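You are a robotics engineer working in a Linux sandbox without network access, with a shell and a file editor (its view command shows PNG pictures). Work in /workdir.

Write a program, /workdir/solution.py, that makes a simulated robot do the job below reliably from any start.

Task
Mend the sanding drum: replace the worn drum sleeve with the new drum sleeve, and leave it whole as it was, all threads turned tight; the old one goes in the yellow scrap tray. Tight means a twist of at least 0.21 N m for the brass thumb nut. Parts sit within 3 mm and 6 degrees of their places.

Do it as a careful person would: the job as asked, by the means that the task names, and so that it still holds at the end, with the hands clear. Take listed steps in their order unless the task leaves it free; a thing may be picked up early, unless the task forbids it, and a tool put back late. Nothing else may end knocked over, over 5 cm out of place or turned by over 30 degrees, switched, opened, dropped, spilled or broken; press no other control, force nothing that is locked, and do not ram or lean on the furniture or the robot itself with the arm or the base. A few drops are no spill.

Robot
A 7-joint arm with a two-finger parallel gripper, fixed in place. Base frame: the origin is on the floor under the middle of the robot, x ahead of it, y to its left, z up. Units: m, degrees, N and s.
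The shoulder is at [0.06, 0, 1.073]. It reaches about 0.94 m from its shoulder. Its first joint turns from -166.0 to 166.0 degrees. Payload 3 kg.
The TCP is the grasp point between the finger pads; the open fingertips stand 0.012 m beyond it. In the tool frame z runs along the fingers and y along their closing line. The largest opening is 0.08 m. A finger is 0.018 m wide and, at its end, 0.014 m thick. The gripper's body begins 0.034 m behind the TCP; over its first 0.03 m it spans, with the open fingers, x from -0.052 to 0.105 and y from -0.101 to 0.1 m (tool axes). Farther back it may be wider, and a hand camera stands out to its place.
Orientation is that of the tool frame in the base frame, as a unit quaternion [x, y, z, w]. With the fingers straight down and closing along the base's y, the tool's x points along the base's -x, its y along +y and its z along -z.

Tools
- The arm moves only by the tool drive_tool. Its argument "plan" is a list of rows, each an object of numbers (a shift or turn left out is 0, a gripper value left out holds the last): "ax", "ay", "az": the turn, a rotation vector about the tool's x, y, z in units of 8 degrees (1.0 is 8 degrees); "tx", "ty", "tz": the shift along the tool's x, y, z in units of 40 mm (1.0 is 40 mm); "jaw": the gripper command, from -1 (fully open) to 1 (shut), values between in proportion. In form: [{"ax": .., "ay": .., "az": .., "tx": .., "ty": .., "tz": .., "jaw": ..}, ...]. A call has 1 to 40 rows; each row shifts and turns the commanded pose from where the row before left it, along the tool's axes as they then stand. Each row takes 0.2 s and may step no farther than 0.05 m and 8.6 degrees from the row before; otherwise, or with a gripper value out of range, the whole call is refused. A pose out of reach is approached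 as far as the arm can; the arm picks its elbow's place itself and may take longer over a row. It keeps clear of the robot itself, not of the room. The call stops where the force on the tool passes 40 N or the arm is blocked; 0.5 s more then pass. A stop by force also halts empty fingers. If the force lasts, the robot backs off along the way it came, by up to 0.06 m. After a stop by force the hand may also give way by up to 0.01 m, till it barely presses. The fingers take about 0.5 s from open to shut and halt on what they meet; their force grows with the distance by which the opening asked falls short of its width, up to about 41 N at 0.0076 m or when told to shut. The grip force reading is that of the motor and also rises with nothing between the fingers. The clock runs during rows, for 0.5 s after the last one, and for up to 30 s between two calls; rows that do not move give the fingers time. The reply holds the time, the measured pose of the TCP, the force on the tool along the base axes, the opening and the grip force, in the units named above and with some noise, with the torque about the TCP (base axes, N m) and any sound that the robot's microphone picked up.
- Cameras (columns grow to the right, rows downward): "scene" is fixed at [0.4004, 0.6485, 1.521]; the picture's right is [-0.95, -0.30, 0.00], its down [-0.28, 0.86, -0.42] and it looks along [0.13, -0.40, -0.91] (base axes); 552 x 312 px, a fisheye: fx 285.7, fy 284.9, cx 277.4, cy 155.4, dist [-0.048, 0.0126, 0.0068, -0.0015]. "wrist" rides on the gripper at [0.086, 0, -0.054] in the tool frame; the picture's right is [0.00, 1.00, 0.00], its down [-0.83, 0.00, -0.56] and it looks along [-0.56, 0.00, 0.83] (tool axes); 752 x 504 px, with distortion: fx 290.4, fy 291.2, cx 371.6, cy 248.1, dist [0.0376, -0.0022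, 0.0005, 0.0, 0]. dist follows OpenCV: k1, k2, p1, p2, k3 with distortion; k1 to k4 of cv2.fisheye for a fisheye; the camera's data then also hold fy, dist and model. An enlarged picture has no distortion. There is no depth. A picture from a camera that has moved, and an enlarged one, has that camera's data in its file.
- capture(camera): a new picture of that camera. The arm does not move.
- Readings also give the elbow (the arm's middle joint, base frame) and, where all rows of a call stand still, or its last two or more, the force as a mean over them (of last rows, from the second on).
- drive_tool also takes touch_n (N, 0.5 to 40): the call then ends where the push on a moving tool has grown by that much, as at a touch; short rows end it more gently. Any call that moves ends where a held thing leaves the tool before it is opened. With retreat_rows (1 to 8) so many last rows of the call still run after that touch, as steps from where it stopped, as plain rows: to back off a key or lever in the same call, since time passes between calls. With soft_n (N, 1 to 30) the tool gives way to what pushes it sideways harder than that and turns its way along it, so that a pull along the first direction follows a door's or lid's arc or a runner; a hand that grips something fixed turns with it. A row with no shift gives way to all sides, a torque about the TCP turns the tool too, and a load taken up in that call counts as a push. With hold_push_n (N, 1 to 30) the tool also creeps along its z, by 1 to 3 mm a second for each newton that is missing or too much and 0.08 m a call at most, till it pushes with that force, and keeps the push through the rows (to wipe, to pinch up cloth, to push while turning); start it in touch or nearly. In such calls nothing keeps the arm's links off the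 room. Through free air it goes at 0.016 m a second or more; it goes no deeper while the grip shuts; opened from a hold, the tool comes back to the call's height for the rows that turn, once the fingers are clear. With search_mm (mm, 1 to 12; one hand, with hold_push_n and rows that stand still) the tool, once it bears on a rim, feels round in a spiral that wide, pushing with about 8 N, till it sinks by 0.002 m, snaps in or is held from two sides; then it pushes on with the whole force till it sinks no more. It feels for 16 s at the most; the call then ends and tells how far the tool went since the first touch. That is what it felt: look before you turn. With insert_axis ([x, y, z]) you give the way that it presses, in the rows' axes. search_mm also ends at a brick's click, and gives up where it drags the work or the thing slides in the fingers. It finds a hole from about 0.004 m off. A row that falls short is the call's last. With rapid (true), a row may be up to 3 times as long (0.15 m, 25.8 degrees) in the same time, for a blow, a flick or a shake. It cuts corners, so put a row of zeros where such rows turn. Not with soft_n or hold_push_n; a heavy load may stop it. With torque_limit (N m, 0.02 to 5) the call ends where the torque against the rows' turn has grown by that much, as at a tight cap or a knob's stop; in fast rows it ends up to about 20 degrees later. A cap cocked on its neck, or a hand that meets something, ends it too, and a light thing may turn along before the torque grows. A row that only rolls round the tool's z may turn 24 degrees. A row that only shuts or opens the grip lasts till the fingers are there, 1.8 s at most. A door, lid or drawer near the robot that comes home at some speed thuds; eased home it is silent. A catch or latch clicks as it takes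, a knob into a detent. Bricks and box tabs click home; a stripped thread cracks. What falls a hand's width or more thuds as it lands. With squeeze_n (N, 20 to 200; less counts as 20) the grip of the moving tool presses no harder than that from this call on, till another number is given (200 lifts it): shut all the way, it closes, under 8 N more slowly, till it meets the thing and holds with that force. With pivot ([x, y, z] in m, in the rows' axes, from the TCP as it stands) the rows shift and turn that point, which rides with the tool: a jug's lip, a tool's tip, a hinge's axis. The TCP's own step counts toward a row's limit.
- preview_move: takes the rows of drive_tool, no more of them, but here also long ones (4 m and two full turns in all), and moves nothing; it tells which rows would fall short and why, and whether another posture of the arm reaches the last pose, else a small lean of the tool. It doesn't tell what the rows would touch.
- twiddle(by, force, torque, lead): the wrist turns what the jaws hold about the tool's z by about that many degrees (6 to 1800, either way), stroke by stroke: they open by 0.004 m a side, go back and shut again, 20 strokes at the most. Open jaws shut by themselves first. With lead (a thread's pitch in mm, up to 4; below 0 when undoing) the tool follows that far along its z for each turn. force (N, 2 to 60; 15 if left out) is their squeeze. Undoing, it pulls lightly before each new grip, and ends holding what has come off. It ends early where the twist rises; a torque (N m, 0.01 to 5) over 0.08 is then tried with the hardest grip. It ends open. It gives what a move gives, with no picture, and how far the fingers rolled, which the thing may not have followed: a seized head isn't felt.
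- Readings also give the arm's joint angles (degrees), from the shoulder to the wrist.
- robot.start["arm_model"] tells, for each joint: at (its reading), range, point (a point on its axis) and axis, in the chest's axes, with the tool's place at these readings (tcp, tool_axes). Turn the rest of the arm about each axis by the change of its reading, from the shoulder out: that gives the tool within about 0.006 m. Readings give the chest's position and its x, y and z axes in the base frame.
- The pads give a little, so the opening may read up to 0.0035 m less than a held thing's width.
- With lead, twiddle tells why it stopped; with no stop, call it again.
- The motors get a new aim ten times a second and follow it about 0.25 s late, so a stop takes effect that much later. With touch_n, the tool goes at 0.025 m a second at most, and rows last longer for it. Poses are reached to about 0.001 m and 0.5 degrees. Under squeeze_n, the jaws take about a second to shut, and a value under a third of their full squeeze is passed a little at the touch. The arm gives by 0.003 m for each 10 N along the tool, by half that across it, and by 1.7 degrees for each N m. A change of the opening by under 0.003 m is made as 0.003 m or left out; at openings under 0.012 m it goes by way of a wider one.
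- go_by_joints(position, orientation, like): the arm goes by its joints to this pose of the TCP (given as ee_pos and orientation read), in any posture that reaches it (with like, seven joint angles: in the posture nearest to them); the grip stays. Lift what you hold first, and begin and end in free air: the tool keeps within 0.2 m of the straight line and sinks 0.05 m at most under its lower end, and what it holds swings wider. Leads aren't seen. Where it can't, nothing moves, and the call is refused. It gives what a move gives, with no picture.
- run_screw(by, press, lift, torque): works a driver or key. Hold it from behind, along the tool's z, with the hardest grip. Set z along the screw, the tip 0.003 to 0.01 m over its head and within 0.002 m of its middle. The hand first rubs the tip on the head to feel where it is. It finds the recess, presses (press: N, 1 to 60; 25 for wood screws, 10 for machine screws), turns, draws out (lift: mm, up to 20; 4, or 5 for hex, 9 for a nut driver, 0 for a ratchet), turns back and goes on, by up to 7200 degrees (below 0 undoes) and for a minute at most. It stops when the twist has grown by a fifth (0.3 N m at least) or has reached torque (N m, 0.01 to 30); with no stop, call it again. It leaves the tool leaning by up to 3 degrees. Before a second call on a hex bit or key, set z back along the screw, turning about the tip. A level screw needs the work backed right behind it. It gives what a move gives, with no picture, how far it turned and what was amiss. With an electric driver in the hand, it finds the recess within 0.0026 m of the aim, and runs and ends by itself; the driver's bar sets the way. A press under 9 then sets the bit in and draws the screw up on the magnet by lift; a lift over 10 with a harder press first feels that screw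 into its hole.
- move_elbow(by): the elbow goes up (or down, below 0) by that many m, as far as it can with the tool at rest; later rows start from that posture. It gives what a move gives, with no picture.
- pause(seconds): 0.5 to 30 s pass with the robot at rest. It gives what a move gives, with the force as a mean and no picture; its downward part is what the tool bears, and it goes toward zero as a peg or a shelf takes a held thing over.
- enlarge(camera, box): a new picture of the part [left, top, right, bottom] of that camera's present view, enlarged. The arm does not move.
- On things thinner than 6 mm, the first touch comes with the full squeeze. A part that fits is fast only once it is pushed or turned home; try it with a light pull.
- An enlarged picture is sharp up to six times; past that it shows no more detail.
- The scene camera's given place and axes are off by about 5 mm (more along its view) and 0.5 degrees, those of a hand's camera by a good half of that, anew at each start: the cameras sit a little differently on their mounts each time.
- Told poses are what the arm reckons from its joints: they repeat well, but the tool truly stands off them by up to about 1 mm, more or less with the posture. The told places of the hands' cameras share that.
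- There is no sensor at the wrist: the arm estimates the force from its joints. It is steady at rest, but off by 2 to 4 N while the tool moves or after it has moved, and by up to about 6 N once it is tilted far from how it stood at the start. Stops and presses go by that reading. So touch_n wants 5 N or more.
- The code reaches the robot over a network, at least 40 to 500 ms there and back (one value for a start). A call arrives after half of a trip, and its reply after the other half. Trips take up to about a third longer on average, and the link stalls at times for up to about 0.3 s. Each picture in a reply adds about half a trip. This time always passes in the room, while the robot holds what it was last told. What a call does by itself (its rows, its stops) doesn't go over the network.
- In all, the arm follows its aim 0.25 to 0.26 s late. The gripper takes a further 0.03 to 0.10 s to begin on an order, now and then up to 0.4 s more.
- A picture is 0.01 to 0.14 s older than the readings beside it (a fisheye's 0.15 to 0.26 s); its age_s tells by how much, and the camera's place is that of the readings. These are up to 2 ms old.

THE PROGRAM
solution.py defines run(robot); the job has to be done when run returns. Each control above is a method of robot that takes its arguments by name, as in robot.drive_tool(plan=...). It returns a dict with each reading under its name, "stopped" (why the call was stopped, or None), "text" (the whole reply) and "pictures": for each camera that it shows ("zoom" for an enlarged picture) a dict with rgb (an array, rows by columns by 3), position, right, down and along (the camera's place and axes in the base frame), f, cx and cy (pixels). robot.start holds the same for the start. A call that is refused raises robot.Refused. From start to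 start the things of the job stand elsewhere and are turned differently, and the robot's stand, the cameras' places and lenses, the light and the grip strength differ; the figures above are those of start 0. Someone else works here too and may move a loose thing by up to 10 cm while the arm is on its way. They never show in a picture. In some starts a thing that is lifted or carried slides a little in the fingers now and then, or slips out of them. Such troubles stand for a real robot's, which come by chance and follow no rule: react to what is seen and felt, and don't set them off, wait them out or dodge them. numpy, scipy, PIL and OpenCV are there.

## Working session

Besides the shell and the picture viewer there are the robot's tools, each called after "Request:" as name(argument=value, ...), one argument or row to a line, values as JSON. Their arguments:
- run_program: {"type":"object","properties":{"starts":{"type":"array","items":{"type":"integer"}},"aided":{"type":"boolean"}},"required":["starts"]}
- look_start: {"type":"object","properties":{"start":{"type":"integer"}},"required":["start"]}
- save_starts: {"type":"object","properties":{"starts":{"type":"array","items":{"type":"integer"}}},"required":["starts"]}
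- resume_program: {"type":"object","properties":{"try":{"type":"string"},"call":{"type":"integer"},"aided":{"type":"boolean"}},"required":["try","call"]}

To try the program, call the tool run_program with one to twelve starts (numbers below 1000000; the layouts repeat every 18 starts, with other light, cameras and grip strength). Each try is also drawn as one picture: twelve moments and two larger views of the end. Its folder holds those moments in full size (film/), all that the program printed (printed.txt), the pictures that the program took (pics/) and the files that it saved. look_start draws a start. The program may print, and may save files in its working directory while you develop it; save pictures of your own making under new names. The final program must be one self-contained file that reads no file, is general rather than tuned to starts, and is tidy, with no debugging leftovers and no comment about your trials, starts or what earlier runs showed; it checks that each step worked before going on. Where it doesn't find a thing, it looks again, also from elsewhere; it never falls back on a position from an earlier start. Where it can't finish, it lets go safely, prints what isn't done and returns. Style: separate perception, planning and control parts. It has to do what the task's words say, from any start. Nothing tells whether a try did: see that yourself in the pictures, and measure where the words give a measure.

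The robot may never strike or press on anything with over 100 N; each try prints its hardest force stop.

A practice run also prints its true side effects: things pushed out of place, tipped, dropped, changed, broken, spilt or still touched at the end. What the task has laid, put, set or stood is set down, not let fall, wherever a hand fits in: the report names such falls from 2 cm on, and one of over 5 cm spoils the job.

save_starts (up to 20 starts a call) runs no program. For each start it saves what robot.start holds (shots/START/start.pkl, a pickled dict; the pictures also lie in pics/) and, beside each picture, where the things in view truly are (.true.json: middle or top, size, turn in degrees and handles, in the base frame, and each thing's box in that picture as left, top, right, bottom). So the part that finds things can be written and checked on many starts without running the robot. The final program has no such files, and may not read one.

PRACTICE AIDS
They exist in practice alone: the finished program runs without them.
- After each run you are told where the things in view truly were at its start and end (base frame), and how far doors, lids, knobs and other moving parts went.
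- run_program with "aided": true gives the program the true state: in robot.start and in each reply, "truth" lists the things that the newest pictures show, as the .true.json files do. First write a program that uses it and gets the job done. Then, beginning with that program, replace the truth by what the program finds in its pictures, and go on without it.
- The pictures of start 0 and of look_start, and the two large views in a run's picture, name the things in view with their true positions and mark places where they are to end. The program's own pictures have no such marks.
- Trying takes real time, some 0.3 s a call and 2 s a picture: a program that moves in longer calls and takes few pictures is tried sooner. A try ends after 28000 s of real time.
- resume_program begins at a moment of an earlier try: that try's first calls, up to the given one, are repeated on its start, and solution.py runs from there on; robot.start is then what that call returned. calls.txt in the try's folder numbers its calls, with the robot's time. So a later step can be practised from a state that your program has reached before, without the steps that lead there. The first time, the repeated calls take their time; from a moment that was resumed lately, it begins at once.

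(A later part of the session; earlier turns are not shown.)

```bash
cd /workdir && sed -n 960,1400p dev/main.py
```

```text
            return 150 * clutter(overview, spot) + 300 * crowding + 30 * apart(spot, scene.drum.p)

        choices = []
        for cost, spot in sorted(((spot_cost(spot), spot) for spot in spots), key=lambda c: c[0])[:12]:
            for yaw in self.reach.facing(spot) + np.arange(-90, 181, 30):
                tool = self.carrying(spot + 0.003 * UP, yaw, lean)
                choices.append((cost + self.awkwardness(tool, points, obstacles, best_turn), spot, yaw))
        return [choice[1:] for choice in sorted(choices, key=lambda c: c[0])]

    def drop_off(self, leans):
        """The best hand pose with which to stand the worn sleeve in the tray."""
        point = self.scene.tray.p + (TRAY_FLOOR + WORN.hold) * UP
        points, obstacles = hand_points(opening_for(WORN)), self.scene.obstacles(WORN)
        tools = [hand(point, self.reach.facing(point) + turn, lean) for turn in range(-90, 151, 10) for lean in leans]
        return min(tools, key=lambda tool: self.awkwardness(tool, points, obstacles))

    def viewpoints(self, point):
        """Two hand poses over a point from which the drum does not hide it."""
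        turn = 0.0
        if 0.03 < apart(point, self.scene.drum.p) < 0.14:
            turn = self.reach.turn(hand(point, bearing(self.scene.drum.p - point)))
        turn = np.clip(turn, self.reach.TURNS[0] + 35, self.reach.TURNS[1] - 35)
        tools = [hand(point, self.reach.facing(point) + turn + side) for side in (-35, 35)]
        return [self.reach.within(tool.at_height(self.safe_height(tool) + 0.01)) for tool in tools]


def upright_lean(grasp):
    """The lean at which the hand holds a part upright."""
    return float(np.degrees(np.arctan2(-grasp.axis[0], -grasp.axis[2])))


def resting_lean(part, grasp):
    """The lean at which to let a part go on the bench: upright if that can be, else on its side or its head."""
    needed = upright_lean(grasp)
    topples = np.degrees(np.arctan2(part.width, part.height))
    for tilt, slack in ((0, 0.4 * topples), (90, 0.5 * (90 - topples)), (180, 180)):
        wanted = needed - np.copysign(tilt, needed)
        lean = float(np.clip(wanted, *part.leans))
        if abs(lean - wanted) < slack:
            break
    return lean


# ======================================================================= control

class Arm:
    """Moves the tool by straight lines and keeps track of the commanded pose."""
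    STEP, TURN, ROLL = 0.04, 8.0, 22.5

    def __init__(self, robot):
        self.robot = robot
        self.reading = robot.start
        self.aim = self.pose
        self.holding = 0.0     # width of what is gripped

    @property
    def pose(self):
        return Pose(np.array(self.reading['ee_pos'], float), Rot.from_quat(self.reading['orientation']))

    @property
    def elbow(self):
        return np.array(self.reading['elbow'], float)

    @property
    def opening(self):
        return self.reading['gripper_width']

    @property
    def twist(self):
        """The torque that resists a clockwise turn, as seen from above."""
        return self.reading['ft_torque'][2]

    def drive(self, rows, **options):
        """Run rows; gives the reason if they were stopped."""
        stopped = None
        for first in range(0, len(rows), 40):
            self.reading = self.robot.drive_tool(plan=rows[first:first + 40], **options)
            stopped = self.reading['stopped']
            if stopped:
                self.aim = self.pose
                break
        if self.holding and (self.opening < self.holding - 0.006 or 'left the tool' in (stopped or '')):
            self.holding = 0.0
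            raise Trouble('the part has slipped out of the fingers')
        return stopped

    @staticmethod
    def rows(start, goal, step, most_turn=TURN):
        turn = (start.R.inv() * goal.R).as_rotvec(degrees=True)
        shift = goal.p - start.p
        count = int(np.ceil(max(np.linalg.norm(shift) / step, np.linalg.norm(turn) / most_turn, 1)))
        rows = []
        for k in range(count):
            now = start.R * Rot.from_rotvec(turn * k / count, degrees=True)
            values = np.append(now.inv().apply(shift) / 0.04, turn / 8) / count
            rows.append(dict(zip(('tx', 'ty', 'tz', 'ax', 'ay', 'az'), map(float, values))))
        return rows

    def can_follow(self, goals):
        rows = [row for start, goal in zip([self.aim] + goals, goals) for row in self.rows(start, goal, 0.15, 30)]
        return 'fall short' not in self.robot.preview_move(plan=rows[:40])['text']

    def follow(self, goals, step, **options):
        rows = [row for start, goal in zip([self.aim] + goals, goals) for row in self.rows(start, goal, step)]
        self.aim = goals[-1]
        return self.drive(rows, **options)

    def move(self, *goals, step=STEP):
        """Through free air."""
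        stopped = self.follow(list(goals), step)
        if stopped:
            raise Trouble(f'the arm was stopped: {stopped}')
        if np.linalg.norm(self.pose.p - goals[-1].p) > 0.008:
            self.aim = self.pose
            raise Trouble('the arm fell short of its goal')

    def settle(self, goal, within=0.0006):
        """Move to a pose and trim off the error that is left."""
        self.move(goal)
        for _ in range(2):
            error = self.pose.p - goal.p
            turn = (goal.R.inv() * self.pose.R).as_rotvec()
            if np.linalg.norm(error * [1, 1, 0.6]) < within and np.degrees(np.linalg.norm(turn)) < 0.5:
                break
            self.aim = goal.nudged(0.5 * np.append(error, turn))
            self.move(goal)

    def feel(self, goal, push=6, step=0.005):
        """Move till something is met; True if so. Only a stop that repeats counts."""
        last = None
        for _ in range(6):
            if not self.follow([goal], step, touch_n=push):
                return False
            if last is not None and np.linalg.norm(self.pose.p - last) < 0.001:
                break
            last = self.pose.p
        return True

    def feel_round(self, push=9):
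        """Press down and circle, till the held part sinks over what it bears on."""
        down = self.aim.R.inv().apply(-UP)
        self.drive([{}] * 10, hold_push_n=push, search_mm=3, insert_axis=[float(v) for v in down])
        self.aim = self.pose

    def roll(self, angle, rate=ROLL, shift=None, **options):
        """Turn about the vertical tool axis, counter-clockwise from above; True if it was stopped."""
        count = int(np.ceil(abs(angle) / rate))
        rows = [{'az': float(-angle / count / 8)} for _ in range(count)]
        if shift is not None:
            half_way = self.aim.turned(angle * (count // 2) / count)
            rows[count // 2:count // 2] = self.rows(half_way, half_way.shifted(shift), self.STEP)
            self.aim = self.aim.shifted(shift)
        self.aim = self.aim.turned(angle)
        return bool(self.drive(rows, **options))

    def raise_elbow(self):
        self.reading = self.robot.move_elbow(by=0.3)
        self.aim = self.pose

    def rest(self):
        self.drive([{}, {}])

    def open(self, width=WIDE_OPEN):
        self.holding = 0.0
        if abs(self.opening - width) > 0.002:
            self.drive([{'jaw': float(max(1 - 2 * width / WIDE_OPEN, -1))}])

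    def shut(self, squeeze=HARD):
        self.drive([{'jaw': 1}], squeeze_n=squeeze)

    def grip(self, part):
        self.shut(part.squeeze)
        if not -0.004 < self.opening - part.width < 0.003:
            self.open(opening_for(part))
            raise Trouble(f'the fingers did not shut on the {part.name}')
        self.holding = part.width


# ======================================================================== skills

class Skill:
    """Something the robot can do, with the means that all skills share."""

    def __init__(self, arm, eye, scene, planner):
        self.arm, self.eye, self.scene, self.planner = arm, eye, scene, planner
        self.reach = planner.reach

    @property
    def ahead(self):
        return self.reach.facing(self.scene.drum.p)

    def travel(self, goal, guarded=False):
        """Up, across above everything, and down to a pose."""
        route = self.planner.route(self.arm.aim, goal)
        step = 0.025 if self.scene.held else Arm.STEP
        self.arm.move(*route + [goal] * (not guarded), step=step)
        if self.straighten() and not guarded:
            self.arm.move(goal)
        if guarded and self.arm.feel(goal, push=8):
            raise Trouble('the hand met something on its way down')

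    def straighten(self):
        """Bring an elbow that has swung out for a leaning hand back up; True if it had to be."""
        arm = self.arm
        swung = arm.pose.tilt > 165 and self.reach.swing(arm.pose, arm.elbow) > 0.06
        if swung:
            arm.raise_elbow()
        return swung


class Scout(Skill):
    """Goes and looks, and keeps the scene up to date."""
    overview = None

    def look_from_above(self, point, back=0.14, height=0.29, yaw=None):
        yaw = self.reach.facing(point) if yaw is None else yaw
        self.travel(self.reach.within(hand(point - back * direction(yaw), yaw).at_height(self.scene.drum.p[2] + height)))
        return self.eye.wide()

    def vantages(self, point):
        """Wide pictures of the bench round a point, each from somewhere else."""
        facing = self.reach.facing(point)
        yield self.look_from_above(point, 0.08, 0.24)
        for turn in (60, -60):
            yield self.look_from_above(point, 0.05, 0.22, facing + turn)
        yield self.look_from_above(self.scene.drum.p, -0.02, 0.25, self.ahead + 160)
        for x, y in ((0, -0.25), (-0.25, 0), (0.25, 0), (-0.25, -0.25), (0.25, -0.25)):
            yield self.look_from_above(self.scene.board.apply(np.array([x, y, 0])), 0.08, 0.24)

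    def scan(self):
        """Wide pictures all round the robot, from above anything on the bench."""
        arm, shoulder = self.arm, self.reach.shoulder
        yield self.eye.wide()
        now = self.reach.facing(arm.pose.p)
        arm.move(arm.aim.at_height(max(arm.aim.p[2], shoulder[2])))
        for yaw in sorted(range(-100, 101, 40), key=lambda y: abs(y - 20)):
            arc = np.linspace(now, yaw, int(abs(yaw - now) / 25) + 2)[1:]
            arm.move(*[hand(shoulder + 0.42 * direction(a), a, 10) for a in arc])
            now = yaw
            yield self.eye.wide()

    def find_drum(self):
        scene = self.scene
        for view in self.scan():
            scene.drum = detect_drum(view)
            if scene.drum:
                scene.drum = detect_drum(self.look_from_above(scene.drum.p, 0.08, 0.28))
            if scene.drum:
                return
        raise Missing('the drum is not to be seen')

    def sight_cap(self, tool):
        """A sighting of the top of the nut from one tool pose."""
        scene = self.scene
        self.travel(tool)
        self.arm.rest()
        view = self.eye.close([(CAP, scene.drum)], 0.02)
        cap = fit(view, CAP, [scene.drum, scene.drum.turned(15)], SHIFT + SPIN, 0.02, 0.015)
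        if cap is None:
            raise Trouble('the nut is not where the drum was seen')
        scene.drum = Pose(cap.p, scene.drum.R)
        return self.arm.pose, view.told, view.camera.local(scene.over_drum(NUT.seat + NUT.height))

    def touch_top(self, point):
        """The height of the top near a point, felt with shut fingers."""
        arm = self.arm
        arm.move(hand(point + 0.03 * UP, self.ahead))
        arm.shut()
        if not arm.feel(arm.aim.shifted(-0.035 * UP), push=5, step=0.002):
            raise Trouble('the nut was not felt')
        height = arm.pose.p[2] - FINGERTIP
        arm.move(hand(point + 0.06 * UP, self.ahead))
        arm.open()
        return height

    def measure_drum(self):
        """Find the drum and learn the camera's error: see the nut from several sides, then touch it."""
        scene, top = self.scene, NUT.seat + NUT.height
        self.find_drum()
        sightings = [self.sight_cap(hand(scene.over_drum(top + height), self.ahead + turn))
                     for height, turn in ((0.09, 0), (0.035, -70), (0.035, 10), (0.035, 110))]
        _, point, misfit = solve_rig(self.eye.rig, sightings, scene.drum.p[2] + top)
        if misfit > 0.001:
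            raise Trouble('the views of the nut do not agree')
        self.eye.rig, point, _ = solve_rig(self.eye.rig, sightings, self.touch_top(point))
        scene.home = point - top * UP
        scene.drum = Pose(scene.home, scene.drum.R)
        along = scene.drum.yaw + 90 * round(wrap(self.ahead - 90 - scene.drum.yaw) / 90)
        scene.board = upright(scene.over_drum(-BOARD.high), along)
        scene.where = {part: scene.seat(part) for part in (WORN, WASHER, NUT)}

    def survey(self):
        self.overview = self.look_from_above(self.scene.drum.p, 0.17, 0.3)
        if not self.see_tray(self.overview):
            self.find_tray()
        self.search(NEW, [self.overview])

    def see_tray(self, view):
        found = detect_tray(view, self.scene.drum.p[2], self.scene.cover(view), self.scene.tray)
        self.scene.tray = found or self.scene.tray
        return found is not None

    def find_tray(self):
        if not any(self.see_tray(view) for view in self.vantages((self.scene.tray or self.scene.drum).p)):
            raise Missing('the scrap tray is not to be seen')

    def see_drum(self, view):
        """Bring the drum's pose up to date from a close picture; False if it is not there."""
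        found = fit_drum(view, self.scene.drum, self.scene.cover(view))
        if found is not None:
            self.scene.move_drum(found)
        return found is not None

    def drum_yaw(self):
        """Look how the drum is turned."""
        scene = self.scene
        view = self.eye.close([(DRUM, scene.drum)], 0.006)
        scene.drum = Pose(scene.drum.p, (fit_drum(view, scene.drum, scene.cover(view)) or scene.drum).R)
        return scene.drum.yaw

    def see_base(self, view):
        """Notice from a wide picture if the drum has been moved; False if it is not shown."""
        scene = self.scene
        found = detect_base(view, scene.drum, scene.cover(view)[len(scene.things()):])
        if found is not None and (apart(found.p, scene.drum.p) > 0.003 or abs(wrap(found.yaw - scene.drum.yaw)) > 3):
            scene.move_drum(found)
        return found is not None

    def refind_drum(self):
        if not any(self.see_base(view) for view in self.vantages(self.scene.drum.p)):
            raise Missing('the drum is not to be seen')

    def see(self, part, span=0.012, rise=0.006):
        """Bring a part's pose up to date from a close picture; if it is not there, it counts as lost."""
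        scene = self.scene
        guess = scene.where[part]
        view = self.eye.close([(part.shape, guess)], span + 0.004)
        found = fit_part(view, part, guess, span, rise, scene.cover(view, part), None if guess.tilt < 0.1 else (12,))
        if found is None:
            scene.lose(part)
        else:
            scene.where[part] = part.stood_up(found) if found.tilt < 3 else found
        return found is not None

    def see_grasp(self, view=None):
        """Measure how the held part sits in the fingers."""
        scene, part = self.scene, self.scene.held
        view = view or self.eye.close([(part.shape, self.arm.pose * scene.grasp)])
        found = fit_part(view, part, view.tool * scene.grasp, 0.008, 0.008, tips=(12, 30), held=True)
        if found is None:
            self.arm.rest()
            raise Trouble(f'the {part.name} does not sit well in the fingers')
        before, scene.grasp = scene.grasp, view.tool.inv() * found
        if angle_between(before.axis, scene.grasp.axis) > 90:
            raise Trouble(f'the {part.name} is the wrong way up')

    def confirm(self, part, guess):
        """Look closely from two sides at what seems to be a part; True if it is."""
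        scene, views = self.scene, []
        for tool in self.planner.viewpoints(part.middle(guess)):
            self.travel(tool)
            views.append(self.eye.close([(part.shape, guess)], 0.02))
        pose = recognise(views, part, guess, [scene.cover(view, part) for view in views])
        if pose is None or not scene.plausible(part, pose):
            return False
        scene.where[part] = part.stood_up(pose) if pose.tilt < 3 else pose
        return True

    def search(self, part, views=()):
        """Find a part, however it lies, beginning where it was last seen."""
        scene = self.scene
        scene.lose(part)
        for view in chain(views, self.vantages(scene.last_seen.get(part, scene.drum.p))):
            self.see_base(view)
            for guess in detect_part(view, part, scene.places(part), scene.cover(view, part)):
                if scene.plausible(part, guess, 0.02) and self.confirm(part, guess):
                    return
        raise Missing(f'the {part.name} is not to be seen')

    def locate(self, part):
        if part not in self.scene.where:
            self.search(part)

    def seated(self, part):
        """Look whether a part sits in its place on the drum."""
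        scene = self.scene
        self.travel(hand(scene.over_drum(SPINDLE_TOP + 0.045), self.ahead))
        view = self.eye.close([(DRUM, scene.drum)], 0.006)
        self.see_drum(view)
        seat = scene.seat(part)
        found = fit_part(view, part, seat, 0.004, 0.006, scene.cover(view, part), tips=())
        if found is None:
            scene.lose(part)
            return False
        scene.where[part] = part.stood_up(found) if found.tilt < 3 else found
        return apart(part.middle(found), seat.p) < 0.004 and abs(found.p[2] - seat.p[2]) < 0.0015 and found.tilt < 3


class Handler(Skill):
    """Takes parts and puts them down."""

    def __init__(self, scout):
        super().__init__(scout.arm, scout.eye, scout.scene, scout.planner)
        self.scout = scout
        self.misses = []       # tool poses at which a grip has failed

    def above(self, part, tool):
        """The tool pose raised till the fingers are clear of the part."""
        top = part.highest(self.scene.where[part])
        if self.scene.on_spindle(part):
            top = max(top, self.scene.drum.p[2] + SPINDLE_TOP)
        return tool.at_height(top + FINGERTIP + 0.022)

    def choose_grip(self, part, least_lean):
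        """The best grip in reach, other than those that have failed."""
        def failures(tool):
            return sum(apart(tool.p, miss.p) < 0.015 and (tool.inv() * miss).R.magnitude() < 0.3 for miss in self.misses)

        grips = [(choice, self.planner.grip_on(part, *choice)[0]) for choice in self.planner.grips(part, least_lean)[:30]]
        for choice, tool in sorted(grips, key=lambda grip: failures(grip[1])):
            if self.arm.can_follow(self.planner.route(self.arm.aim, tool) + [tool]):
                return choice
        raise Trouble(f'the {part.name} is out of reach')

    def approach(self, part, least_lean):
        """Bring the open hand over a part and see that the part is there; gives the grip's yaw and lean."""
        scene = self.scene
        self.arm.open(opening_for(part))
        for _ in range(4):
            self.scout.locate(part)
            before = scene.where[part]
            choice = self.choose_grip(part, least_lean)
            self.travel(self.above(part, self.planner.grip_on(part, *choice)[0]), guarded=True)
            if self.scout.see(part):
                now = scene.where[part]
                if np.linalg.norm(now.p - before.p) < 0.008 and angle_between(now.axis, before.axis) < 8:
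                    return choice
        raise Trouble(f'the {part.name} is not to be found')

    def pick(self, part, least_lean):
        choice = self.approach(part, least_lean)
```

```bash
cd /workdir && sed -n 1400,1812p dev/main.py
```

```text
        choice = self.approach(part, least_lean)
        tool, _ = self.planner.grip_on(part, *choice)
        self.misses.append(tool)
        self.arm.move(self.above(part, tool))
        if self.arm.feel(tool.shifted(0.003 * UP)) and self.arm.pose.p[2] > tool.p[2] + 0.005:
            raise Trouble(f'the fingers met something at the {part.name}')
        self.arm.settle(tool)
        self.arm.grip(part)
        self.misses.pop()
        self.lift(part, self.arm.pose.inv() * tool * self.planner.grip_on(part, *choice)[1])

    def lift(self, part, grasp):
        """Lift the gripped part off what bears it."""
        scene = self.scene
        rise = 0.012
        if scene.on_spindle(part):
            rise = max(scene.drum.p[2] + SPINDLE_TOP + 0.008 - scene.where[part].p[2], rise)
        scene.lose(part)
        scene.held, scene.grasp = part, grasp
        if self.arm.feel(self.arm.aim.shifted(rise * UP), push=8):
            raise Trouble(f'the {part.name} does not come free')

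    def take(self, part, least_lean=0):
        """Get a part into the hand, upright. One that has fallen over is first stood up on the bench."""
        for _ in range(5):
            self.pick(part, least_lean)
            if (self.arm.pose * self.scene.grasp).tilt < 6 and -15 < upright_lean(self.scene.grasp) < 35:
                return
            self.park()
        raise Trouble(f'the {part.name} cannot be stood up')

    def release(self):
        scene, part = self.scene, self.scene.held
        scene.where[part] = self.arm.pose * scene.grasp
        scene.held = None
        self.arm.open(opening_for(part))
        return part

    def withdraw(self, part):
        self.arm.move(self.above(part, self.arm.aim), step=0.015)

    def set_down(self, spot, yaw, look=True):
        """Put the held part down at a spot, feeling for the ground."""
        scene, planner = self.scene, self.planner

        def over(height):
            return planner.carrying(spot + height * UP, yaw, resting_lean(scene.held, scene.grasp))

        self.travel(over(0.025))
        if look:
            self.scout.see_grasp()
        self.arm.move(over(0.018), step=0.01)
        if not self.arm.feel(over(-0.015), push=5, step=0.003):
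            raise Trouble('no ground was felt')
        part = self.release()
        self.withdraw(part)
        return part

    def park(self, look=True):
        """Put the held part on a free spot of the bench, and see how it has come to rest."""
        scene, planner = self.scene, self.planner
        lean = resting_lean(scene.held, scene.grasp)
        for spot, yaw in planner.parking(self.scout.overview)[:30]:
            tool = planner.carrying(spot, yaw, lean)
            if self.arm.can_follow(planner.route(self.arm.aim, tool) + [tool]):
                self.scout.see(self.set_down(spot, yaw, look))
                return
        raise Trouble('no free spot is in reach')

    def put_away(self, on_the_spot):
        """Put the held part down: where it is if it is part way on the drum, else on the bench."""
        arm, scene = self.arm, self.scene
        below = (arm.pose * scene.grasp).p
        threaded = apart(below, scene.drum.p) < 0.008 and below[2] < scene.drum.p[2] + SPINDLE_TOP - 0.002
        if threaded or on_the_spot:
            ground = scene.seat(scene.held).p[2] if threaded else scene.board.p[2] - 0.01
            arm.feel(arm.aim.shifted((ground - below[2]) * UP))
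            self.release()
        else:
            self.park(look=False)

    def rise(self):
        """Bring the hand above everything, fingers down."""
        arm = self.arm
        level = hand(arm.aim.p, arm.aim.yaw)
        height = max(arm.aim.p[2], self.planner.safe_height(arm.aim, level))
        arm.follow([arm.aim.at_height(height), self.reach.within(level.at_height(height))], 0.015)
        arm.aim = arm.pose
        self.straighten()

    def let_go(self):
        """Get to a safe state: nothing in the hand, and the hand above everything."""
        arm, scene = self.arm, self.scene
        part = scene.held or NUT
        for on_the_spot in (False, False, True, True):
            try:
                if scene.held and not arm.holding:
                    scene.last_seen[part], scene.held = arm.pose.p, None
                if scene.held:
                    self.put_away(on_the_spot)
                arm.open(max(arm.opening, opening_for(part)))
            except Trouble as trouble:
                print(f'  trouble: {trouble}')
            if scene.drum:
                with suppress(Trouble):
                    self.rise()
            if not scene.held:
                return

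    def line_up(self, yaw):
        """Bring the held part upright just over the spindle, measuring both in one picture."""
        arm, scene, part = self.arm, self.scene, self.scene.held

        def over(height):
            return self.planner.carrying(scene.over_drum(height), yaw)

        for _ in range(4):
            before = scene.drum
            self.travel(over(SPINDLE_TOP + 0.028))
            view = self.eye.close([(DRUM, scene.drum), (part.shape, arm.pose * scene.grasp)], 0.006)
            self.scout.see_grasp(view)
            if not self.scout.see_drum(view):
                self.scout.refind_drum()
            elif apart(before.p, scene.drum.p) < 0.003 and (view.tool * scene.grasp).tilt < 3:
                break
        else:
            raise Trouble('the drum is not to be found')
        entry = CORE.high + 0.002 if part.tall else SPINDLE_TOP
        arm.move(over(entry + 0.008), step=0.01)
        self.scout.see_grasp()
        arm.settle(over(entry + 0.003))

    def lower_on(self, depth, yaw):
        """Lower the held part over the spindle till its underside is at a height over the drum's."""
        arm, scene, part = self.arm, self.scene, self.scene.held

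        def is_down():
            self.scout.see_grasp()
            return (arm.pose * scene.grasp).p[2] - scene.drum.p[2] < depth + 0.0025

        for _ in range(3):
            self.line_up(yaw)
            arm.feel(self.planner.carrying(scene.over_drum(depth - 0.004), yaw), push=14 if part.tall else 6, step=0.003)
            if is_down():
                return
            arm.feel_round()
            if is_down():
                return
            arm.move(arm.aim.shifted((scene.drum.p[2] + SPINDLE_TOP + 0.01 - part.lowest(arm.pose * scene.grasp)) * UP), step=0.01)
        raise Trouble(f'the {part.name} does not go on')


class Fitter(Skill):
    """Turns the nut by hand, half a turn at a time."""
    STROKE = 180.0
    HOLD = 0.017           # of the TCP over the nut's underside, which keeps the fingertips off the washer
    TIGHT = 0.21

    def __init__(self, scout):
        super().__init__(scout.arm, scout.eye, scout.scene, scout.planner)
        self.scout = scout

    def gap(self):
        return self.scene.where[NUT].p[2] - self.scene.seat(NUT).p[2]

    def stroke_start(self, sense):
        """Where a stroke begins, so that it stays in the middle of the wrist's range."""
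        return self.ahead + 35 - sense * self.STROKE / 2

    def grip(self, sense):
        """Wind the open hand back, look at the nut, and grip it; gives the twist that the empty hand read."""
        arm, scene = self.arm, self.scene

        def grip_pose():
            return hand(scene.where[NUT].p + self.HOLD * UP, self.stroke_start(sense))

        arm.open(opening_for(NUT))
        if np.linalg.norm(arm.pose.p - grip_pose().p) > 0.005 or abs(lean_of(arm.pose)) > 2:
            self.travel(grip_pose().shifted(0.03 * UP))
            if not self.scout.see(NUT):
                raise Trouble('the nut is not where it was')
            arm.move(grip_pose().shifted(0.02 * UP))
            if arm.feel(grip_pose()):
                raise Trouble('the fingers met something at the nut')
        else:
            back = self.reach.turn(grip_pose()) - self.reach.turn(arm.aim)
            if abs(back) > 1:
                arm.roll(back)
        if not (self.scout.see(NUT, 0.003, 0.002) and scene.where[NUT].tilt < 20):
            raise Trouble('the nut is not to be seen between the fingers')
        scene.move_drum(Pose(np.append(scene.where[NUT].p[:2], scene.drum.p[2]), scene.drum.R), keep=NUT)
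        off = arm.pose.inv() * grip_pose()
        if np.linalg.norm(off.p) > 0.001 or np.degrees(off.R.magnitude()) > 2:
            arm.settle(grip_pose())
        idle = arm.twist
        arm.grip(NUT)
        return idle

    def homeward(self):
        """A small shift against the creep of the loose drum, while the nut is well on its thread."""
        way = self.scene.home - self.scene.drum.p
        return way / max(2, np.linalg.norm(way) / 0.001) * (self.gap() < 4 * PITCH)

    def turn(self, angle, **options):
        """Turn the gripped nut, following its thread; gives how far it went."""
        arm, scene = self.arm, self.scene
        before = self.reach.turn(arm.pose)
        arm.roll(angle, shift=angle / 360 * PITCH * UP + self.homeward() if abs(angle) > 60 else None, **options)
        turned = self.reach.turn(arm.pose) - before
        scene.where[NUT] = scene.where[NUT].turned(turned).shifted(turned / 360 * PITCH * UP)
        return abs(turned)

    def press(self, depth):
        """Lean on the gripped nut with the arm's own give, about 3 N for each mm."""
        self.arm.move(self.arm.aim.shifted(-depth * UP))

    def undo(self):
        """Turn the nut till it has stopped rising; ends gripping it."""
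        gaps = []
        for _ in range(30):
            self.grip(+1)
            gaps.append(self.gap())
            if len(gaps) > 2 and gaps[-1] - gaps[-3] < PITCH / 2.5:
                if gaps[-1] < 0.004:
                    break
                self.turn(45)
                return
            if gaps[-1] < 0.0007:
                self.press(0.002)
                self.turn(50, rate=5)
                self.press(-0.002)
                self.turn(self.STROKE - 50)
            else:
                self.turn(self.STROKE)
        raise Trouble('the nut does not come undone')

    def start(self):
        """Turn the nut, pressing lightly, till the thread draws it down."""
        for _ in range(7):
            self.grip(-1)
            if self.gap() < THREAD_START - NUT.seat - PITCH:
                return
            self.press(0.001)
            self.turn(-self.STROKE, rate=15, torque_limit=0.4)
        raise Trouble('the nut does not take its thread')

    def tighten(self):
        """Run the nut down, then ease it onto its seat till the twist is well over what is asked."""
        near = False
        for _ in range(16):
            idle = self.grip(-1)
            free_run = min((self.gap() - 0.0007) / PITCH * 360, self.STROKE)
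            if free_run > 60 and not near:
                near = self.turn(-free_run, torque_limit=0.35) < free_run - 5 and self.gap() < PITCH
            elif self.ease_home(idle):
                self.arm.open(opening_for(NUT))
                return
        raise Trouble('the nut does not get tight')

    def ease_home(self, idle):
        """One stroke in small steps, pressing the loose drum onto the board; True once the nut is tight.

        The twist reading has a wandering offset. So it has to rise by twice the twist wanted, and fall
        again as the fingers open. A nut that turns the pressed drum along bears more than that.
        """
        arm = self.arm
        self.press(0.003)
        yaw, twists, turned = self.scout.drum_yaw(), [idle] * 3, 0.0
        while turned < self.STROKE:
            offset = max(np.median(twists[:-2]), 0)
            turned += self.turn(-4 if twists[-1] - offset > 0.6 * self.TIGHT else -8)
            twists.append(arm.twist)
            if np.mean(twists[-3:]) - offset > 2 * self.TIGHT:
                arm.open(opening_for(NUT))
                return max(twists[-2:]) - arm.twist > 1.6 * self.TIGHT
            if len(twists) % 2 and wrap(yaw - self.scout.drum_yaw()) > 2.5:
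                return True
        return False


# ======================================================================= the job

class Job:
    ATTEMPTS, SEARCHES = 10, 2

    def __init__(self, robot):
        self.arm, self.scene = Arm(robot), Scene()
        self.planner = Planner(self.scene, robot.start)
        self.scout = Scout(self.arm, Eye(robot, self.arm), self.scene, self.planner)
        self.handler, self.fitter = Handler(self.scout), Fitter(self.scout)

    def steps(self):
        return [('find and measure the drum', self.scout.measure_drum),
                ('find the tray and the new sleeve', self.scout.survey),
                ('take the nut off', self.remove_nut),
                ('take the washer off', self.remove_washer),
                ('put the worn sleeve in the scrap tray', self.scrap),
                ('fit the new sleeve', lambda: self.fit_on(NEW)),
                ('fit the washer', lambda: self.fit_on(WASHER)),
                ('screw the nut on tight', self.fit_nut),
                ('check the result', self.inspect)]

    def attempt(self, step):
        """Try a step till it works; False if it does not."""
        troubles = []
        while len(troubles) < self.ATTEMPTS and sum(isinstance(t, Missing) for t in troubles) < self.SEARCHES:
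            try:
                step()
                return True
            except Trouble as trouble:
                print(f'  trouble: {trouble}')
                troubles.append(trouble)
                self.handler.let_go()
        return False

    def is_parked(self, part):
        """Whether a part stands upright, well away from the drum."""
        self.scout.locate(part)
        pose = self.scene.where[part]
        return pose.tilt < 6 and apart(pose.p, self.scene.drum.p) > 0.12

    def remove_nut(self):
        self.scout.locate(NUT)
        if self.scene.on_spindle(NUT) and self.fitter.gap() < SPINDLE_TOP - NUT.seat - 0.002:
            self.fitter.undo()
            self.handler.lift(NUT, self.arm.pose.inv() * self.scene.where[NUT])
            self.handler.park()
        self.put_aside(NUT)

    def remove_washer(self):
        self.put_aside(WASHER)

    def put_aside(self, part):
        for _ in range(4):
            if self.is_parked(part):
                return
            self.handler.pick(part, 0)
            self.handler.park()
        raise Trouble(f'the {part.name} does not stay where it is put')

    def scrap(self):
        scene, scout, planner = self.scene, self.scout, self.planner
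        scout.locate(WORN)
        if scene.in_tray(WORN):
            return
        self.handler.take(WORN, round(lean_of(planner.drop_off(range(0, 31, 5)))))
        for _ in range(3):
            before, tool = scene.tray, planner.drop_off([upright_lean(scene.grasp)])
            over = tool.shifted(0.03 * direction(tool.yaw)).at_height(planner.safe_height(tool))
            scout.travel(planner.reach.within(over))
            if not scout.see_tray(scout.eye.wide()):
                scout.find_tray()
            elif apart(scene.tray.p, before.p) < 0.015:
                break
        else:
            raise Trouble('the scrap tray is not to be found')
        scout.see_grasp()
        floor = scene.tray.p + TRAY_FLOOR * UP
        wanted = planner.carrying(floor, tool.yaw)
        self.handler.set_down(floor + planner.reach.within(wanted).p - wanted.p, tool.yaw)
        if not (scout.see(WORN) and scene.in_tray(WORN)):
            raise Trouble('the worn sleeve is not in the tray')

    def fit_on(self, part):
        self.scout.locate(part)
        if self.scene.on_spindle(part) and self.scout.seated(part):
            return
        self.handler.take(part)
        self.handler.lower_on(part.seat, self.scout.ahead)
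        self.handler.withdraw(self.handler.release())
        if not self.scout.seated(part):
            raise Trouble(f'the {part.name} does not sit in its place')

    def fit_nut(self):
        scene = self.scene
        self.scout.locate(NUT)
        if not (scene.on_spindle(NUT) and self.fitter.gap() < THREAD_START - NUT.seat + 0.002):
            self.handler.take(NUT)
            self.handler.lower_on(THREAD_START, self.scout.ahead)
            self.handler.release()
            scene.where[NUT] = NUT.stood_up(scene.where[NUT])
        self.fitter.start()
        self.fitter.tighten()
        self.handler.withdraw(NUT)
        if not self.scout.seated(NUT):
            raise Trouble('the nut does not sit on the washer')

    def inspect(self):
        """Draw the hand back, and see that the worn sleeve is still in the tray."""
        scene, scout = self.scene, self.scout
        if WORN in scene.where:
            if not scout.see_tray(scout.look_from_above(scene.tray.p, 0.08, 0.24)):
                scout.find_tray()
            scout.see(WORN)
        self.scrap()
        scout.look_from_above(scene.drum.p, 0.17, 0.3)


def run(robot):
    job = Job(robot)
    steps = job.steps()
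    for number, (name, step) in enumerate(steps):
        print(name)
        try:
            done = job.attempt(step)
        except robot.Refused as refusal:
            print(f'  refused: {refusal}')
            job.handler.let_go()
            done = False
        if not done:
            print('Not done: ' + '; '.join(name for name, _ in steps[number:]) + '.')
            return
    print('Done: the new sleeve is on, the nut is tight and the worn sleeve is in the scrap tray.')
```

```bash
cd /workdir && cat dev/wrap.py dev/drop.py dev/sl.sh dev/t_det2.py dev/build.sh
```

```text
# ---------------------------------------------------------------- DEV WRAPPER
import time as _time, traceback as _tb, functools as _ft
_LOG = []
_FITS = []
import pickle as _pickle
_TRUTH = {}
_NAMES = {'nut': 'brass thumb nut', 'washer': 'clamp washer', 'worn sleeve': 'worn drum sleeve', 'new sleeve': 'new drum sleeve'}
_STATE = {'n': 0, 'pics': 0, 'clock': 0.0}
def _log(s):
    _LOG.append(f"[{_STATE['n']:4d} {_STATE['clock']:7.1f}] {s}")
def _f(v, k=4):
    return '[' + ' '.join(f'{x:.{k}f}' for x in v) + ']'
def _note_truth(r):
    for t in r.get('truth', []) or []:
        if 'centre' in t:
            _TRUTH[t['name']] = t
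class _Proxy:
    def __init__(self, robot):
        self._r = robot
        self.start = robot.start
        self.Refused = robot.Refused
        _note_truth(robot.start)
    def __getattr__(self, name):
        fn = getattr(self._r, name)
        def call(**kw):
            _STATE['n'] += 1
            r = fn(**kw)
            _STATE['clock'] = r.get('clock', _STATE['clock']) or _STATE['clock']
            _note_truth(r)
            if name == 'drive_tool':
                p = Pose(np.array(r['ee_pos']), Rot.from_quat(r['orientation']))
                opts = {k: v for k, v in kw.items() if k != 'plan'}
                jaw = [row['jaw'] for row in kw['plan'] if 'jaw' in row]
                snd = [l for l in r['text'].split('\n') if any(w in l.lower() for w in ('sound', 'heard', 'thud', 'crack', 'click'))]
                _log(f"  drive n={len(kw['plan'])} {opts or ''} {'jaw=%.2f' % jaw[0] if jaw else ''} -> {_f(p.p)} yaw {p.yaw:.1f} lean {lean_of(p):.1f} F{_f(r['wrist_force'],1)} Tz {r['ft_torque'][2]:.2f} w {r['gripper_width']:.4f} g {r['grip_force']:.0f} j3 {r['joint angles'][2]:.0f} j7 {r['joint angles'][6]:.0f} {'STOP ' + str(r['stopped'])[11:60] if r['stopped'] else ''} {snd or ''}" + (' TEXT ' + r['text'][:300].replace('\n', ' | ') if 'search_mm' in kw else ''))
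            elif name == 'move_elbow':
                _log(f"  elbow {_f(r['elbow'],3)} j {_f(r['joint angles'],0)} {_f(r['ee_pos'])} {r['stopped']} {r['text'][:200]!r}")
            elif name == 'preview_move':
                _log('  preview ' + r['text'][:150])
            else:
                _STATE['pics'] += 1
                _log(f"  {name} pic#{_STATE['pics']} {kw.get('box', '')}")
            return r
        return call
def _cmp(name, pose):
    t = _TRUTH.get(name)
    if t is None or pose is None:
        return ''
    h = {'sanding drum': 0.129, 'yellow scrap tray': 0.035, 'brass thumb nut': 0.016, 'clamp washer': 0.009}.get(name, 0.074)
    return f" err_mm {_f((pose.apply(h / 2 * UP) - t['centre']) * 1000, 1)} true yaw {t['yaw']} tilt {t['tilt']}"
def _desc(p):
    return 'None' if p is None else f'{_f(p.p)} yaw {p.yaw:.1f} tilt {p.tilt:.1f}'
_fit0 = fit
def fit(view, shape, guesses, free, span, rise=0.0, cover=(), least=0.6):
    t0 = _time.process_time()
    r = _fit0(view, shape, guesses, free, span, rise, cover, least)
    tag = {DRUM: 'DRUM', WHOLE_DRUM: 'WHOLE', CAP: 'CAP', (TRAY,): 'TRAY', NUT.shape: 'NUT', NUT.squeezed_shape: 'NUT', NEW.squeezed_shape: 'SLEEVE', WASHER.shape: 'WASHER', NEW.shape: 'SLEEVE', (BASE,): 'BASE'}.get(shape, '?')
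    name = {'DRUM': 'sanding drum', 'WHOLE': 'sanding drum', 'CAP': 'sanding drum', 'BASE': 'sanding drum', 'TRAY': 'yellow scrap tray', 'NUT': 'brass thumb nut', 'WASHER': 'clamp washer'}.get(tag)
    if tag == 'SLEEVE' and r is not None:
        c = [n for n in ('worn drum sleeve', 'new drum sleeve') if n in _TRUTH]
        name = min(c, key=lambda n: np.linalg.norm(np.array(_TRUTH[n]['centre'][:2]) - r.p[:2]), default=None)
    q = agreement(view, shape, r, cover) if r is not None else 0
    _pk = lambda p: None if p is None else (p.p, p.R.as_quat())
    _sh = lambda s: [tuple(vars(x).values()) for x in s]
    _FITS.append(dict(pic=_STATE['pics'], tag=tag, name=name, camera=_pk(view.camera), tool=_pk(view.tool), opening=view.opening, guesses=[_pk(g) for g in guesses],
                      free=free, span=span, rise=rise, cover=[(_sh(s), _pk(p)) for s, p in cover], result=_pk(r), q=q, truth=dict(_TRUTH)))
    _log(f"    fit {tag} {_desc(r)} q {q:.2f}{_cmp(name, r)} ({_time.process_time()-t0:.1f}s)")
    return r
_solve0 = solve_rig
def solve_rig(rig, sightings, height):
    r = _solve0(rig, sightings, height)
    m = r[0].told_in_tool.inv() * r[0].camera_in_tool
    _log(f"    rig told {_f(r[0].told_in_tool.p)} offset {_f(r[0].offset)} mount {_f(m.p)} {_f(m.R.as_rotvec(degrees=True), 2)} point {_f(r[1])} misfit {r[2]:.5f}")
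    return r
def _trace(cls, names):
    for n in names:
        def make(n, f):
            @_ft.wraps(f)
            def g(self, *a, **k):
                args = ' '.join(x.name if isinstance(x, Part) else (f'{x:.4g}' if isinstance(x, (int, float)) else '') for x in a)
                _log(f'> {n} {args}')
                try:
                    r = f(self, *a, **k)
                except Exception as e:
                    _log(f'< {n} raised {type(e).__name__}: {e}')
                    raise
                if isinstance(r, (bool, float, np.bool_)):
                    _log(f'< {n} = {r}')
                return r
            return g
        if hasattr(cls, n):
            setattr(cls, n, make(n, getattr(cls, n)))
for _c in (Job, Scout, Handler, Fitter):
    _trace(_c, [n for n in vars(_c) if not n.startswith('_') and callable(getattr(_c, n)) and n not in
                ('steps', 'attempt', 'above', 'gap', 'stroke_start', 'vantages', 'scan', 'see_grasp', 'see_drum', 'locate', 'turn', 'press', 'withdraw',
                 'look_from_above', 'release', 'is_parked', 'homeward', 'drum_yaw', 'travel', 'straighten')])
_run0 = run
def run(robot):
    try:
        _run0(_Proxy(robot))
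    except BaseException:
        print(_tb.format_exc())
        _LOG.append(_tb.format_exc())
    finally:
        _pickle.dump(_FITS, open('fits.pkl', 'wb'))
        open('log.txt', 'w').write('\n'.join(_LOG) + '\n')
        print('calls', _STATE['n'], 'pics', _STATE['pics'], 'clock', _STATE['clock'])


# ---------------------------------------------------------------- DEV: deliberate drops
_DROP = {'left': 6, 'job': None, 'rng': None, 'per': {}}
_init0 = Job.__init__
def _init(self, robot):
    _init0(self, robot)
    _DROP['job'] = self
    _DROP['rng'] = np.random.default_rng(int(robot.start['pictures']['wrist']['rgb'].astype(int).sum()) + _SEED)
Job.__init__ = _init
_drive0 = Arm.drive
def _drive(self, rows, **options):
    job, rng = _DROP['job'], _DROP['rng']
    part = job.scene.held
    if part and self.holding and _DROP['left'] and len(rows) >= 4 and 'search_mm' not in options and _DROP['per'].get(part.name, 0) < (1 if part.tall else 2):
        if rng.random() < (0.12 if options else 0.45):
            _DROP['left'] -= 1
            _DROP['per'][part.name] = _DROP['per'].get(part.name, 0) + 1
            k = int(rng.integers(1, min(len(rows), 40) - 1))
            plan = [dict(r) for r in rows[:k + 2]]
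            plan[k]['jaw'] = float(max(1 - 2 * (part.width + 0.02) / 0.08, -1))
            _log(f'DROP {part.name} at row {k} of {len(rows)}')
            print(f'  DROP {part.name} at row {k} of {len(rows)}')
            self.reading = self.robot.drive_tool(plan=plan, **options)
            self.aim = self.pose
            self.holding = 0.0
            raise Trouble('the part has slipped out of the fingers')
    return _drive0(self, rows, **options)
Arm.drive = _drive
_SEED = 0
#!/bin/bash
# usage: sl.sh run pattern after [nth]
awk -v p="$2" -v n="${4:-1}" '$0 ~ p {c++} c>=n' runs/$1/log.txt | grep -v "enlarge\|None q" | cut -c1-230 | sed 's/Tz.* w / w /; s/ *drive / /; s/ g [0-9]* / /; s/^\[ *\([0-9]*\) *[0-9.]*\]/\1/' | head -$3
import sys,re,time; sys.path.insert(0,'/workdir/dev')
from t_det import *
def setup(c):
    d,pic,name=c; r=Run(d); part=PARTS[name]
    rec=next((x for x in r.fits if x['pic']==pic and x['tag']=='BASE'),None)
    v=r.view(rec); T=rec['truth']; sc=M.Scene()
    sc.drum=P(rec['result'] or rec['guesses'][0])
    ahead=M.bearing(sc.drum.p-np.array([0.06,0,0]))
    sc.board=M.upright(sc.over_drum(-M.BOARD.high), sc.drum.yaw+90*round(M.wrap(ahead-90-sc.drum.yaw)/90))
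    for n,p in PARTS.items():
        if p is not part and N[n] in T and T[N[n]]['tilt']<5: sc.where[p]=M.upright(np.array(T[N[n]]['centre'])-p.height/2*UP)
    return v,sc,part,T[N[name]]
if __name__=='__main__':
  for d in ('runs/026_start8','runs/026_start14'):
    for c in [c for c in cases(d) if c[2]=='worn sleeve'][:3]:
        v,sc,part,t=setup(c); cov=sc.cover(v,part)
        best=None
        for yaw in range(0,360,10):
            R=Rot.from_euler('yz',[t['tilt'],yaw],degrees=True); g=Pose(np.array(t['centre'])-R.apply(0.037*UP),R)
            q=M.agreement(v,part.shape,g,cov)
            if best is None or q>best[0]: best=(q,g)
        p=M.refine(v,part.shape,best[1],M.SHIFT+M.TILT,cov)
        print(c,t['centre'],t['tilt'],'q',round(M.agreement(v,part.shape,p,cov),2),'like',round(M.likeness(v,part,p,cov),2),'col',M.has_colour(v,part,p,cov),'sweep',round(M.sweep(v,part.shape,p,0.027,0,cov)[1],2),'plaus',sc.plausible(part,p,0.02), 'board',np.round(sc.board.local(part.middle(p)),3))
        pl=sc.places(part); pl=pl[v.shows(pl)&(np.linalg.norm(pl-v.camera.p,axis=1)<0.65)]
        for tilt,yaws in ((90,np.arange(0,180,9.7)),):
            sw=sorted((M.sweep(v,part.shape,part.resting(x,Rot.from_euler('yz',[tilt,y],degrees=True)),0.027,0,cov) for x in pl for y in yaws),key=lambda s:-s[1])
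            print('   top',[(round(s,2),len(M.outline(v,part.shape,g,cov)[0])) for g,s in sw[:8]],'true',[(k,round(s,2)) for k,(g,s) in enumerate(sw) if M.apart(part.middle(g),part.middle(p))<0.02][:4])
#!/bin/bash
cd /workdir
if [ "$1" = final ]; then cp dev/main.py solution.py; else cat dev/main.py dev/wrap.py > solution.py; fi
python3 -c "import ast;ast.parse(open('solution.py').read())" && python3 -c "import solution" && echo built
```

```bash
cd /workdir && cat runs/027_start14/printed.txt | head -60; grep -n "elbow" runs/027_*/log.txt | cut -c1-330 | head -20; grep -n "fell short" runs/027_start14/log.txt | head
```

```text
find and measure the drum
find the tray and the new sleeve
take the nut off
  DROP nut at row 1 of 6
  trouble: the part has slipped out of the fingers
take the washer off
  DROP washer at row 2 of 7
  trouble: the part has slipped out of the fingers
  DROP washer at row 11 of 17
  trouble: the part has slipped out of the fingers
put the worn sleeve in the scrap tray
fit the new sleeve
fit the washer
screw the nut on tight
  DROP nut at row 1 of 5
  trouble: the part has slipped out of the fingers
  trouble: the arm fell short of its goal
  trouble: the arm fell short of its goal
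  trouble: the arm fell short of its goal
  trouble: the arm fell short of its goal
  trouble: the arm fell short of its goal
  trouble: the arm fell short of its goal
  trouble: the arm fell short of its goal
  trouble: the arm fell short of its goal
  trouble: the arm fell short of its goal
Not done: screw the nut on tight; check the result.
calls 337 pics 77 clock 560.2
runs/027_start11/log.txt:704:[ 268   416.3]   drive n=10 {'hold_push_n': 9, 'search_mm': 3, 'insert_axis': [0.0009699078587534187, -0.0062494063064008915, 0.9999800018998195]}  -> [0.4630 0.5624 0.8969] yaw 52.2 lean 0.8 F[-0.4 2.3 -0.8] Tz 0.24 w 0.0319 g 39 j3 5 j7 4 STOP row 10: it sank and bears again, or is held from   TEXT
runs/027_start14/log.txt:505:[ 234   351.6]   drive n=10 {'hold_push_n': 9, 'search_mm': 3, 'insert_axis': [-0.0026629295023400603, 0.0009516174497851869, 0.9999960016073541]}  -> [0.4623 0.4913 0.8759] yaw 50.2 lean -0.0 F[-1.3 1.8 -0.1] Tz 0.16 w 0.0538 g 40 j3 -9 j7 -3 STOP row 10: it sank and bears again, or is held from   T
runs/027_start14/log.txt:849:[ 313   534.2]   elbow [0.029 0.097 1.383] j [159 15 -105 146 23 41 37] [0.3312 0.3567 0.9356] None 'clock: 534.2\nee_pos: [0.3312, 0.3567, 0.9356]\norientation: [0.009, 1.0, 0.0, 0.002]\nwrist_force: [-0.1, 1.7, -1.1]\nft_torque: [-0.29, 0.04, 0.02]\ngripper_width: 0.0483\ngrip_force: 0.0\njoint ang
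runs/027_start14/log.txt:858:[ 316   537.8]   elbow [-0.047 0.113 1.360] j [164 30 -110 148 38 50 7] [0.3160 0.3372 0.9570] None 'clock: 537.8\nee_pos: [0.316, 0.3372, 0.957]\norientation: [-0.154, 0.988, 0.001, -0.002]\nwrist_force: [-1.6, 2.8, -0.8]\nft_torque: [-0.3, -0.24, 0.02]\ngripper_width: 0.0483\ngrip_force: 0.1\njoint
runs/027_start14/log.txt:867:[ 319   541.0]   elbow [-0.047 0.112 1.361] j [164 30 -110 148 38 50 7] [0.3160 0.3372 0.9570] None 'clock: 541.0\nee_pos: [0.316, 0.3372, 0.957]\norientation: [-0.158, 0.987, 0.0, -0.002]\nwrist_force: [-1.2, 2.9, -0.9]\nft_torque: [-0.31, -0.22, 0.06]\ngripper_width: 0.0483\ngrip_force: 0.1\njoint 
runs/027_start14/log.txt:876:[ 322   544.2]   elbow [-0.047 0.112 1.361] j [164 30 -110 148 38 50 7] [0.3160 0.3372 0.9570] None 'clock: 544.2\nee_pos: [0.316, 0.3372, 0.957]\norientation: [-0.158, 0.987, 0.0, -0.002]\nwrist_force: [-1.3, 2.8, -0.9]\nft_torque: [-0.32, -0.23, 0.04]\ngripper_width: 0.0483\ngrip_force: 0.0\njoint 
runs/027_start14/log.txt:885:[ 325   547.4]   elbow [-0.047 0.112 1.361] j [164 30 -110 148 38 50 7] [0.3160 0.3372 0.9570] None 'clock: 547.4\nee_pos: [0.316, 0.3372, 0.957]\norientation: [-0.158, 0.987, 0.0, -0.002]\nwrist_force: [-1.4, 2.9, -0.9]\nft_torque: [-0.31, -0.24, 0.05]\ngripper_width: 0.0483\ngrip_force: 0.1\njoint 
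runs/027_start14/log.txt:894:[ 328   550.6]   elbow [-0.047 0.112 1.361] j [164 30 -110 148 38 50 7] [0.3160 0.3372 0.9570] None 'clock: 550.6\nee_pos: [0.316, 0.3372, 0.957]\norientation: [-0.158, 0.987, 0.0, -0.002]\nwrist_force: [-1.2, 3.0, -1.0]\nft_torque: [-0.33, -0.21, 0.04]\ngripper_width: 0.0483\ngrip_force: 0.0\njoint 
runs/027_start14/log.txt:903:[ 331   553.8]   elbow [-0.047 0.112 1.361] j [164 30 -110 148 38 50 7] [0.3160 0.3372 0.9570] None 'clock: 553.8\nee_pos: [0.316, 0.3372, 0.957]\norientation: [-0.158, 0.987, 0.0, -0.002]\nwrist_force: [-1.3, 3.0, -0.8]\nft_torque: [-0.33, -0.24, 0.06]\ngripper_width: 0.0483\ngrip_force: 0.1\njoint 
runs/027_start14/log.txt:912:[ 334   557.0]   elbow [-0.047 0.112 1.361] j [164 30 -110 148 38 50 7] [0.3160 0.3372 0.9570] None 'clock: 557.0\nee_pos: [0.316, 0.3372, 0.957]\norientation: [-0.158, 0.987, 0.0, -0.002]\nwrist_force: [-1.3, 3.0, -0.8]\nft_torque: [-0.32, -0.23, 0.05]\ngripper_width: 0.0483\ngrip_force: 0.1\njoint 
runs/027_start14/log.txt:921:[ 337   560.2]   elbow [-0.047 0.112 1.361] j [164 30 -110 148 38 50 7] [0.3160 0.3372 0.9570] None 'clock: 560.2\nee_pos: [0.316, 0.3372, 0.957]\norientation: [-0.158, 0.987, 0.0, -0.002]\nwrist_force: [-1.2, 2.9, -0.9]\nft_torque: [-0.3, -0.22, 0.04]\ngripper_width: 0.0483\ngrip_force: 0.1\njoint a
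runs/027_start2/log.txt:25:[  14    20.6]   elbow [0.214 0.207 1.273] j [48 38 18 87 -14 57 -102] [0.3907 0.6270 0.9265] None 'clock: 20.6\nee_pos: [0.3907, 0.627, 0.9265]\norientation: [0.998, -0.069, 0.001, -0.002]\nwrist_force: [0.8, -0.6, -0.2]\nft_torque: [-0.05, 0.18, 0.04]\ngripper_width: 0.0801\ngrip_force: 0.1\njoint an
runs/027_start8/log.txt:293:[ 136   187.8]   elbow [-0.030 -0.030 1.385] j [4 -30 -16 159 -11 50 8] [0.4044 -0.0709 0.9974] None 'clock: 187.8\nee_pos: [0.4044, -0.0709, 0.9974]\norientation: [0.101, 0.995, -0.001, 0.001]\nwrist_force: [-0.5, -0.8, -1.5]\nft_torque: [0.06, -0.16, 0.15]\ngripper_width: 0.0747\ngrip_force: 0.1\njo
841:[ 311   531.5] < search raised Trouble: the arm fell short of its goal
842:[ 311   531.5] < approach raised Trouble: the arm fell short of its goal
843:[ 311   531.5] < pick raised Trouble: the arm fell short of its goal
844:[ 311   531.5] < take raised Trouble: the arm fell short of its goal
845:[ 311   531.5] < fit_nut raised Trouble: the arm fell short of its goal
853:[ 314   535.7] < search raised Trouble: the arm fell short of its goal
854:[ 314   535.7] < fit_nut raised Trouble: the arm fell short of its goal
862:[ 317   539.0] < search raised Trouble: the arm fell short of its goal
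863:[ 317   539.0] < fit_nut raised Trouble: the arm fell short of its goal
871:[ 320   542.1] < search raised Trouble: the arm fell short of its goal
```

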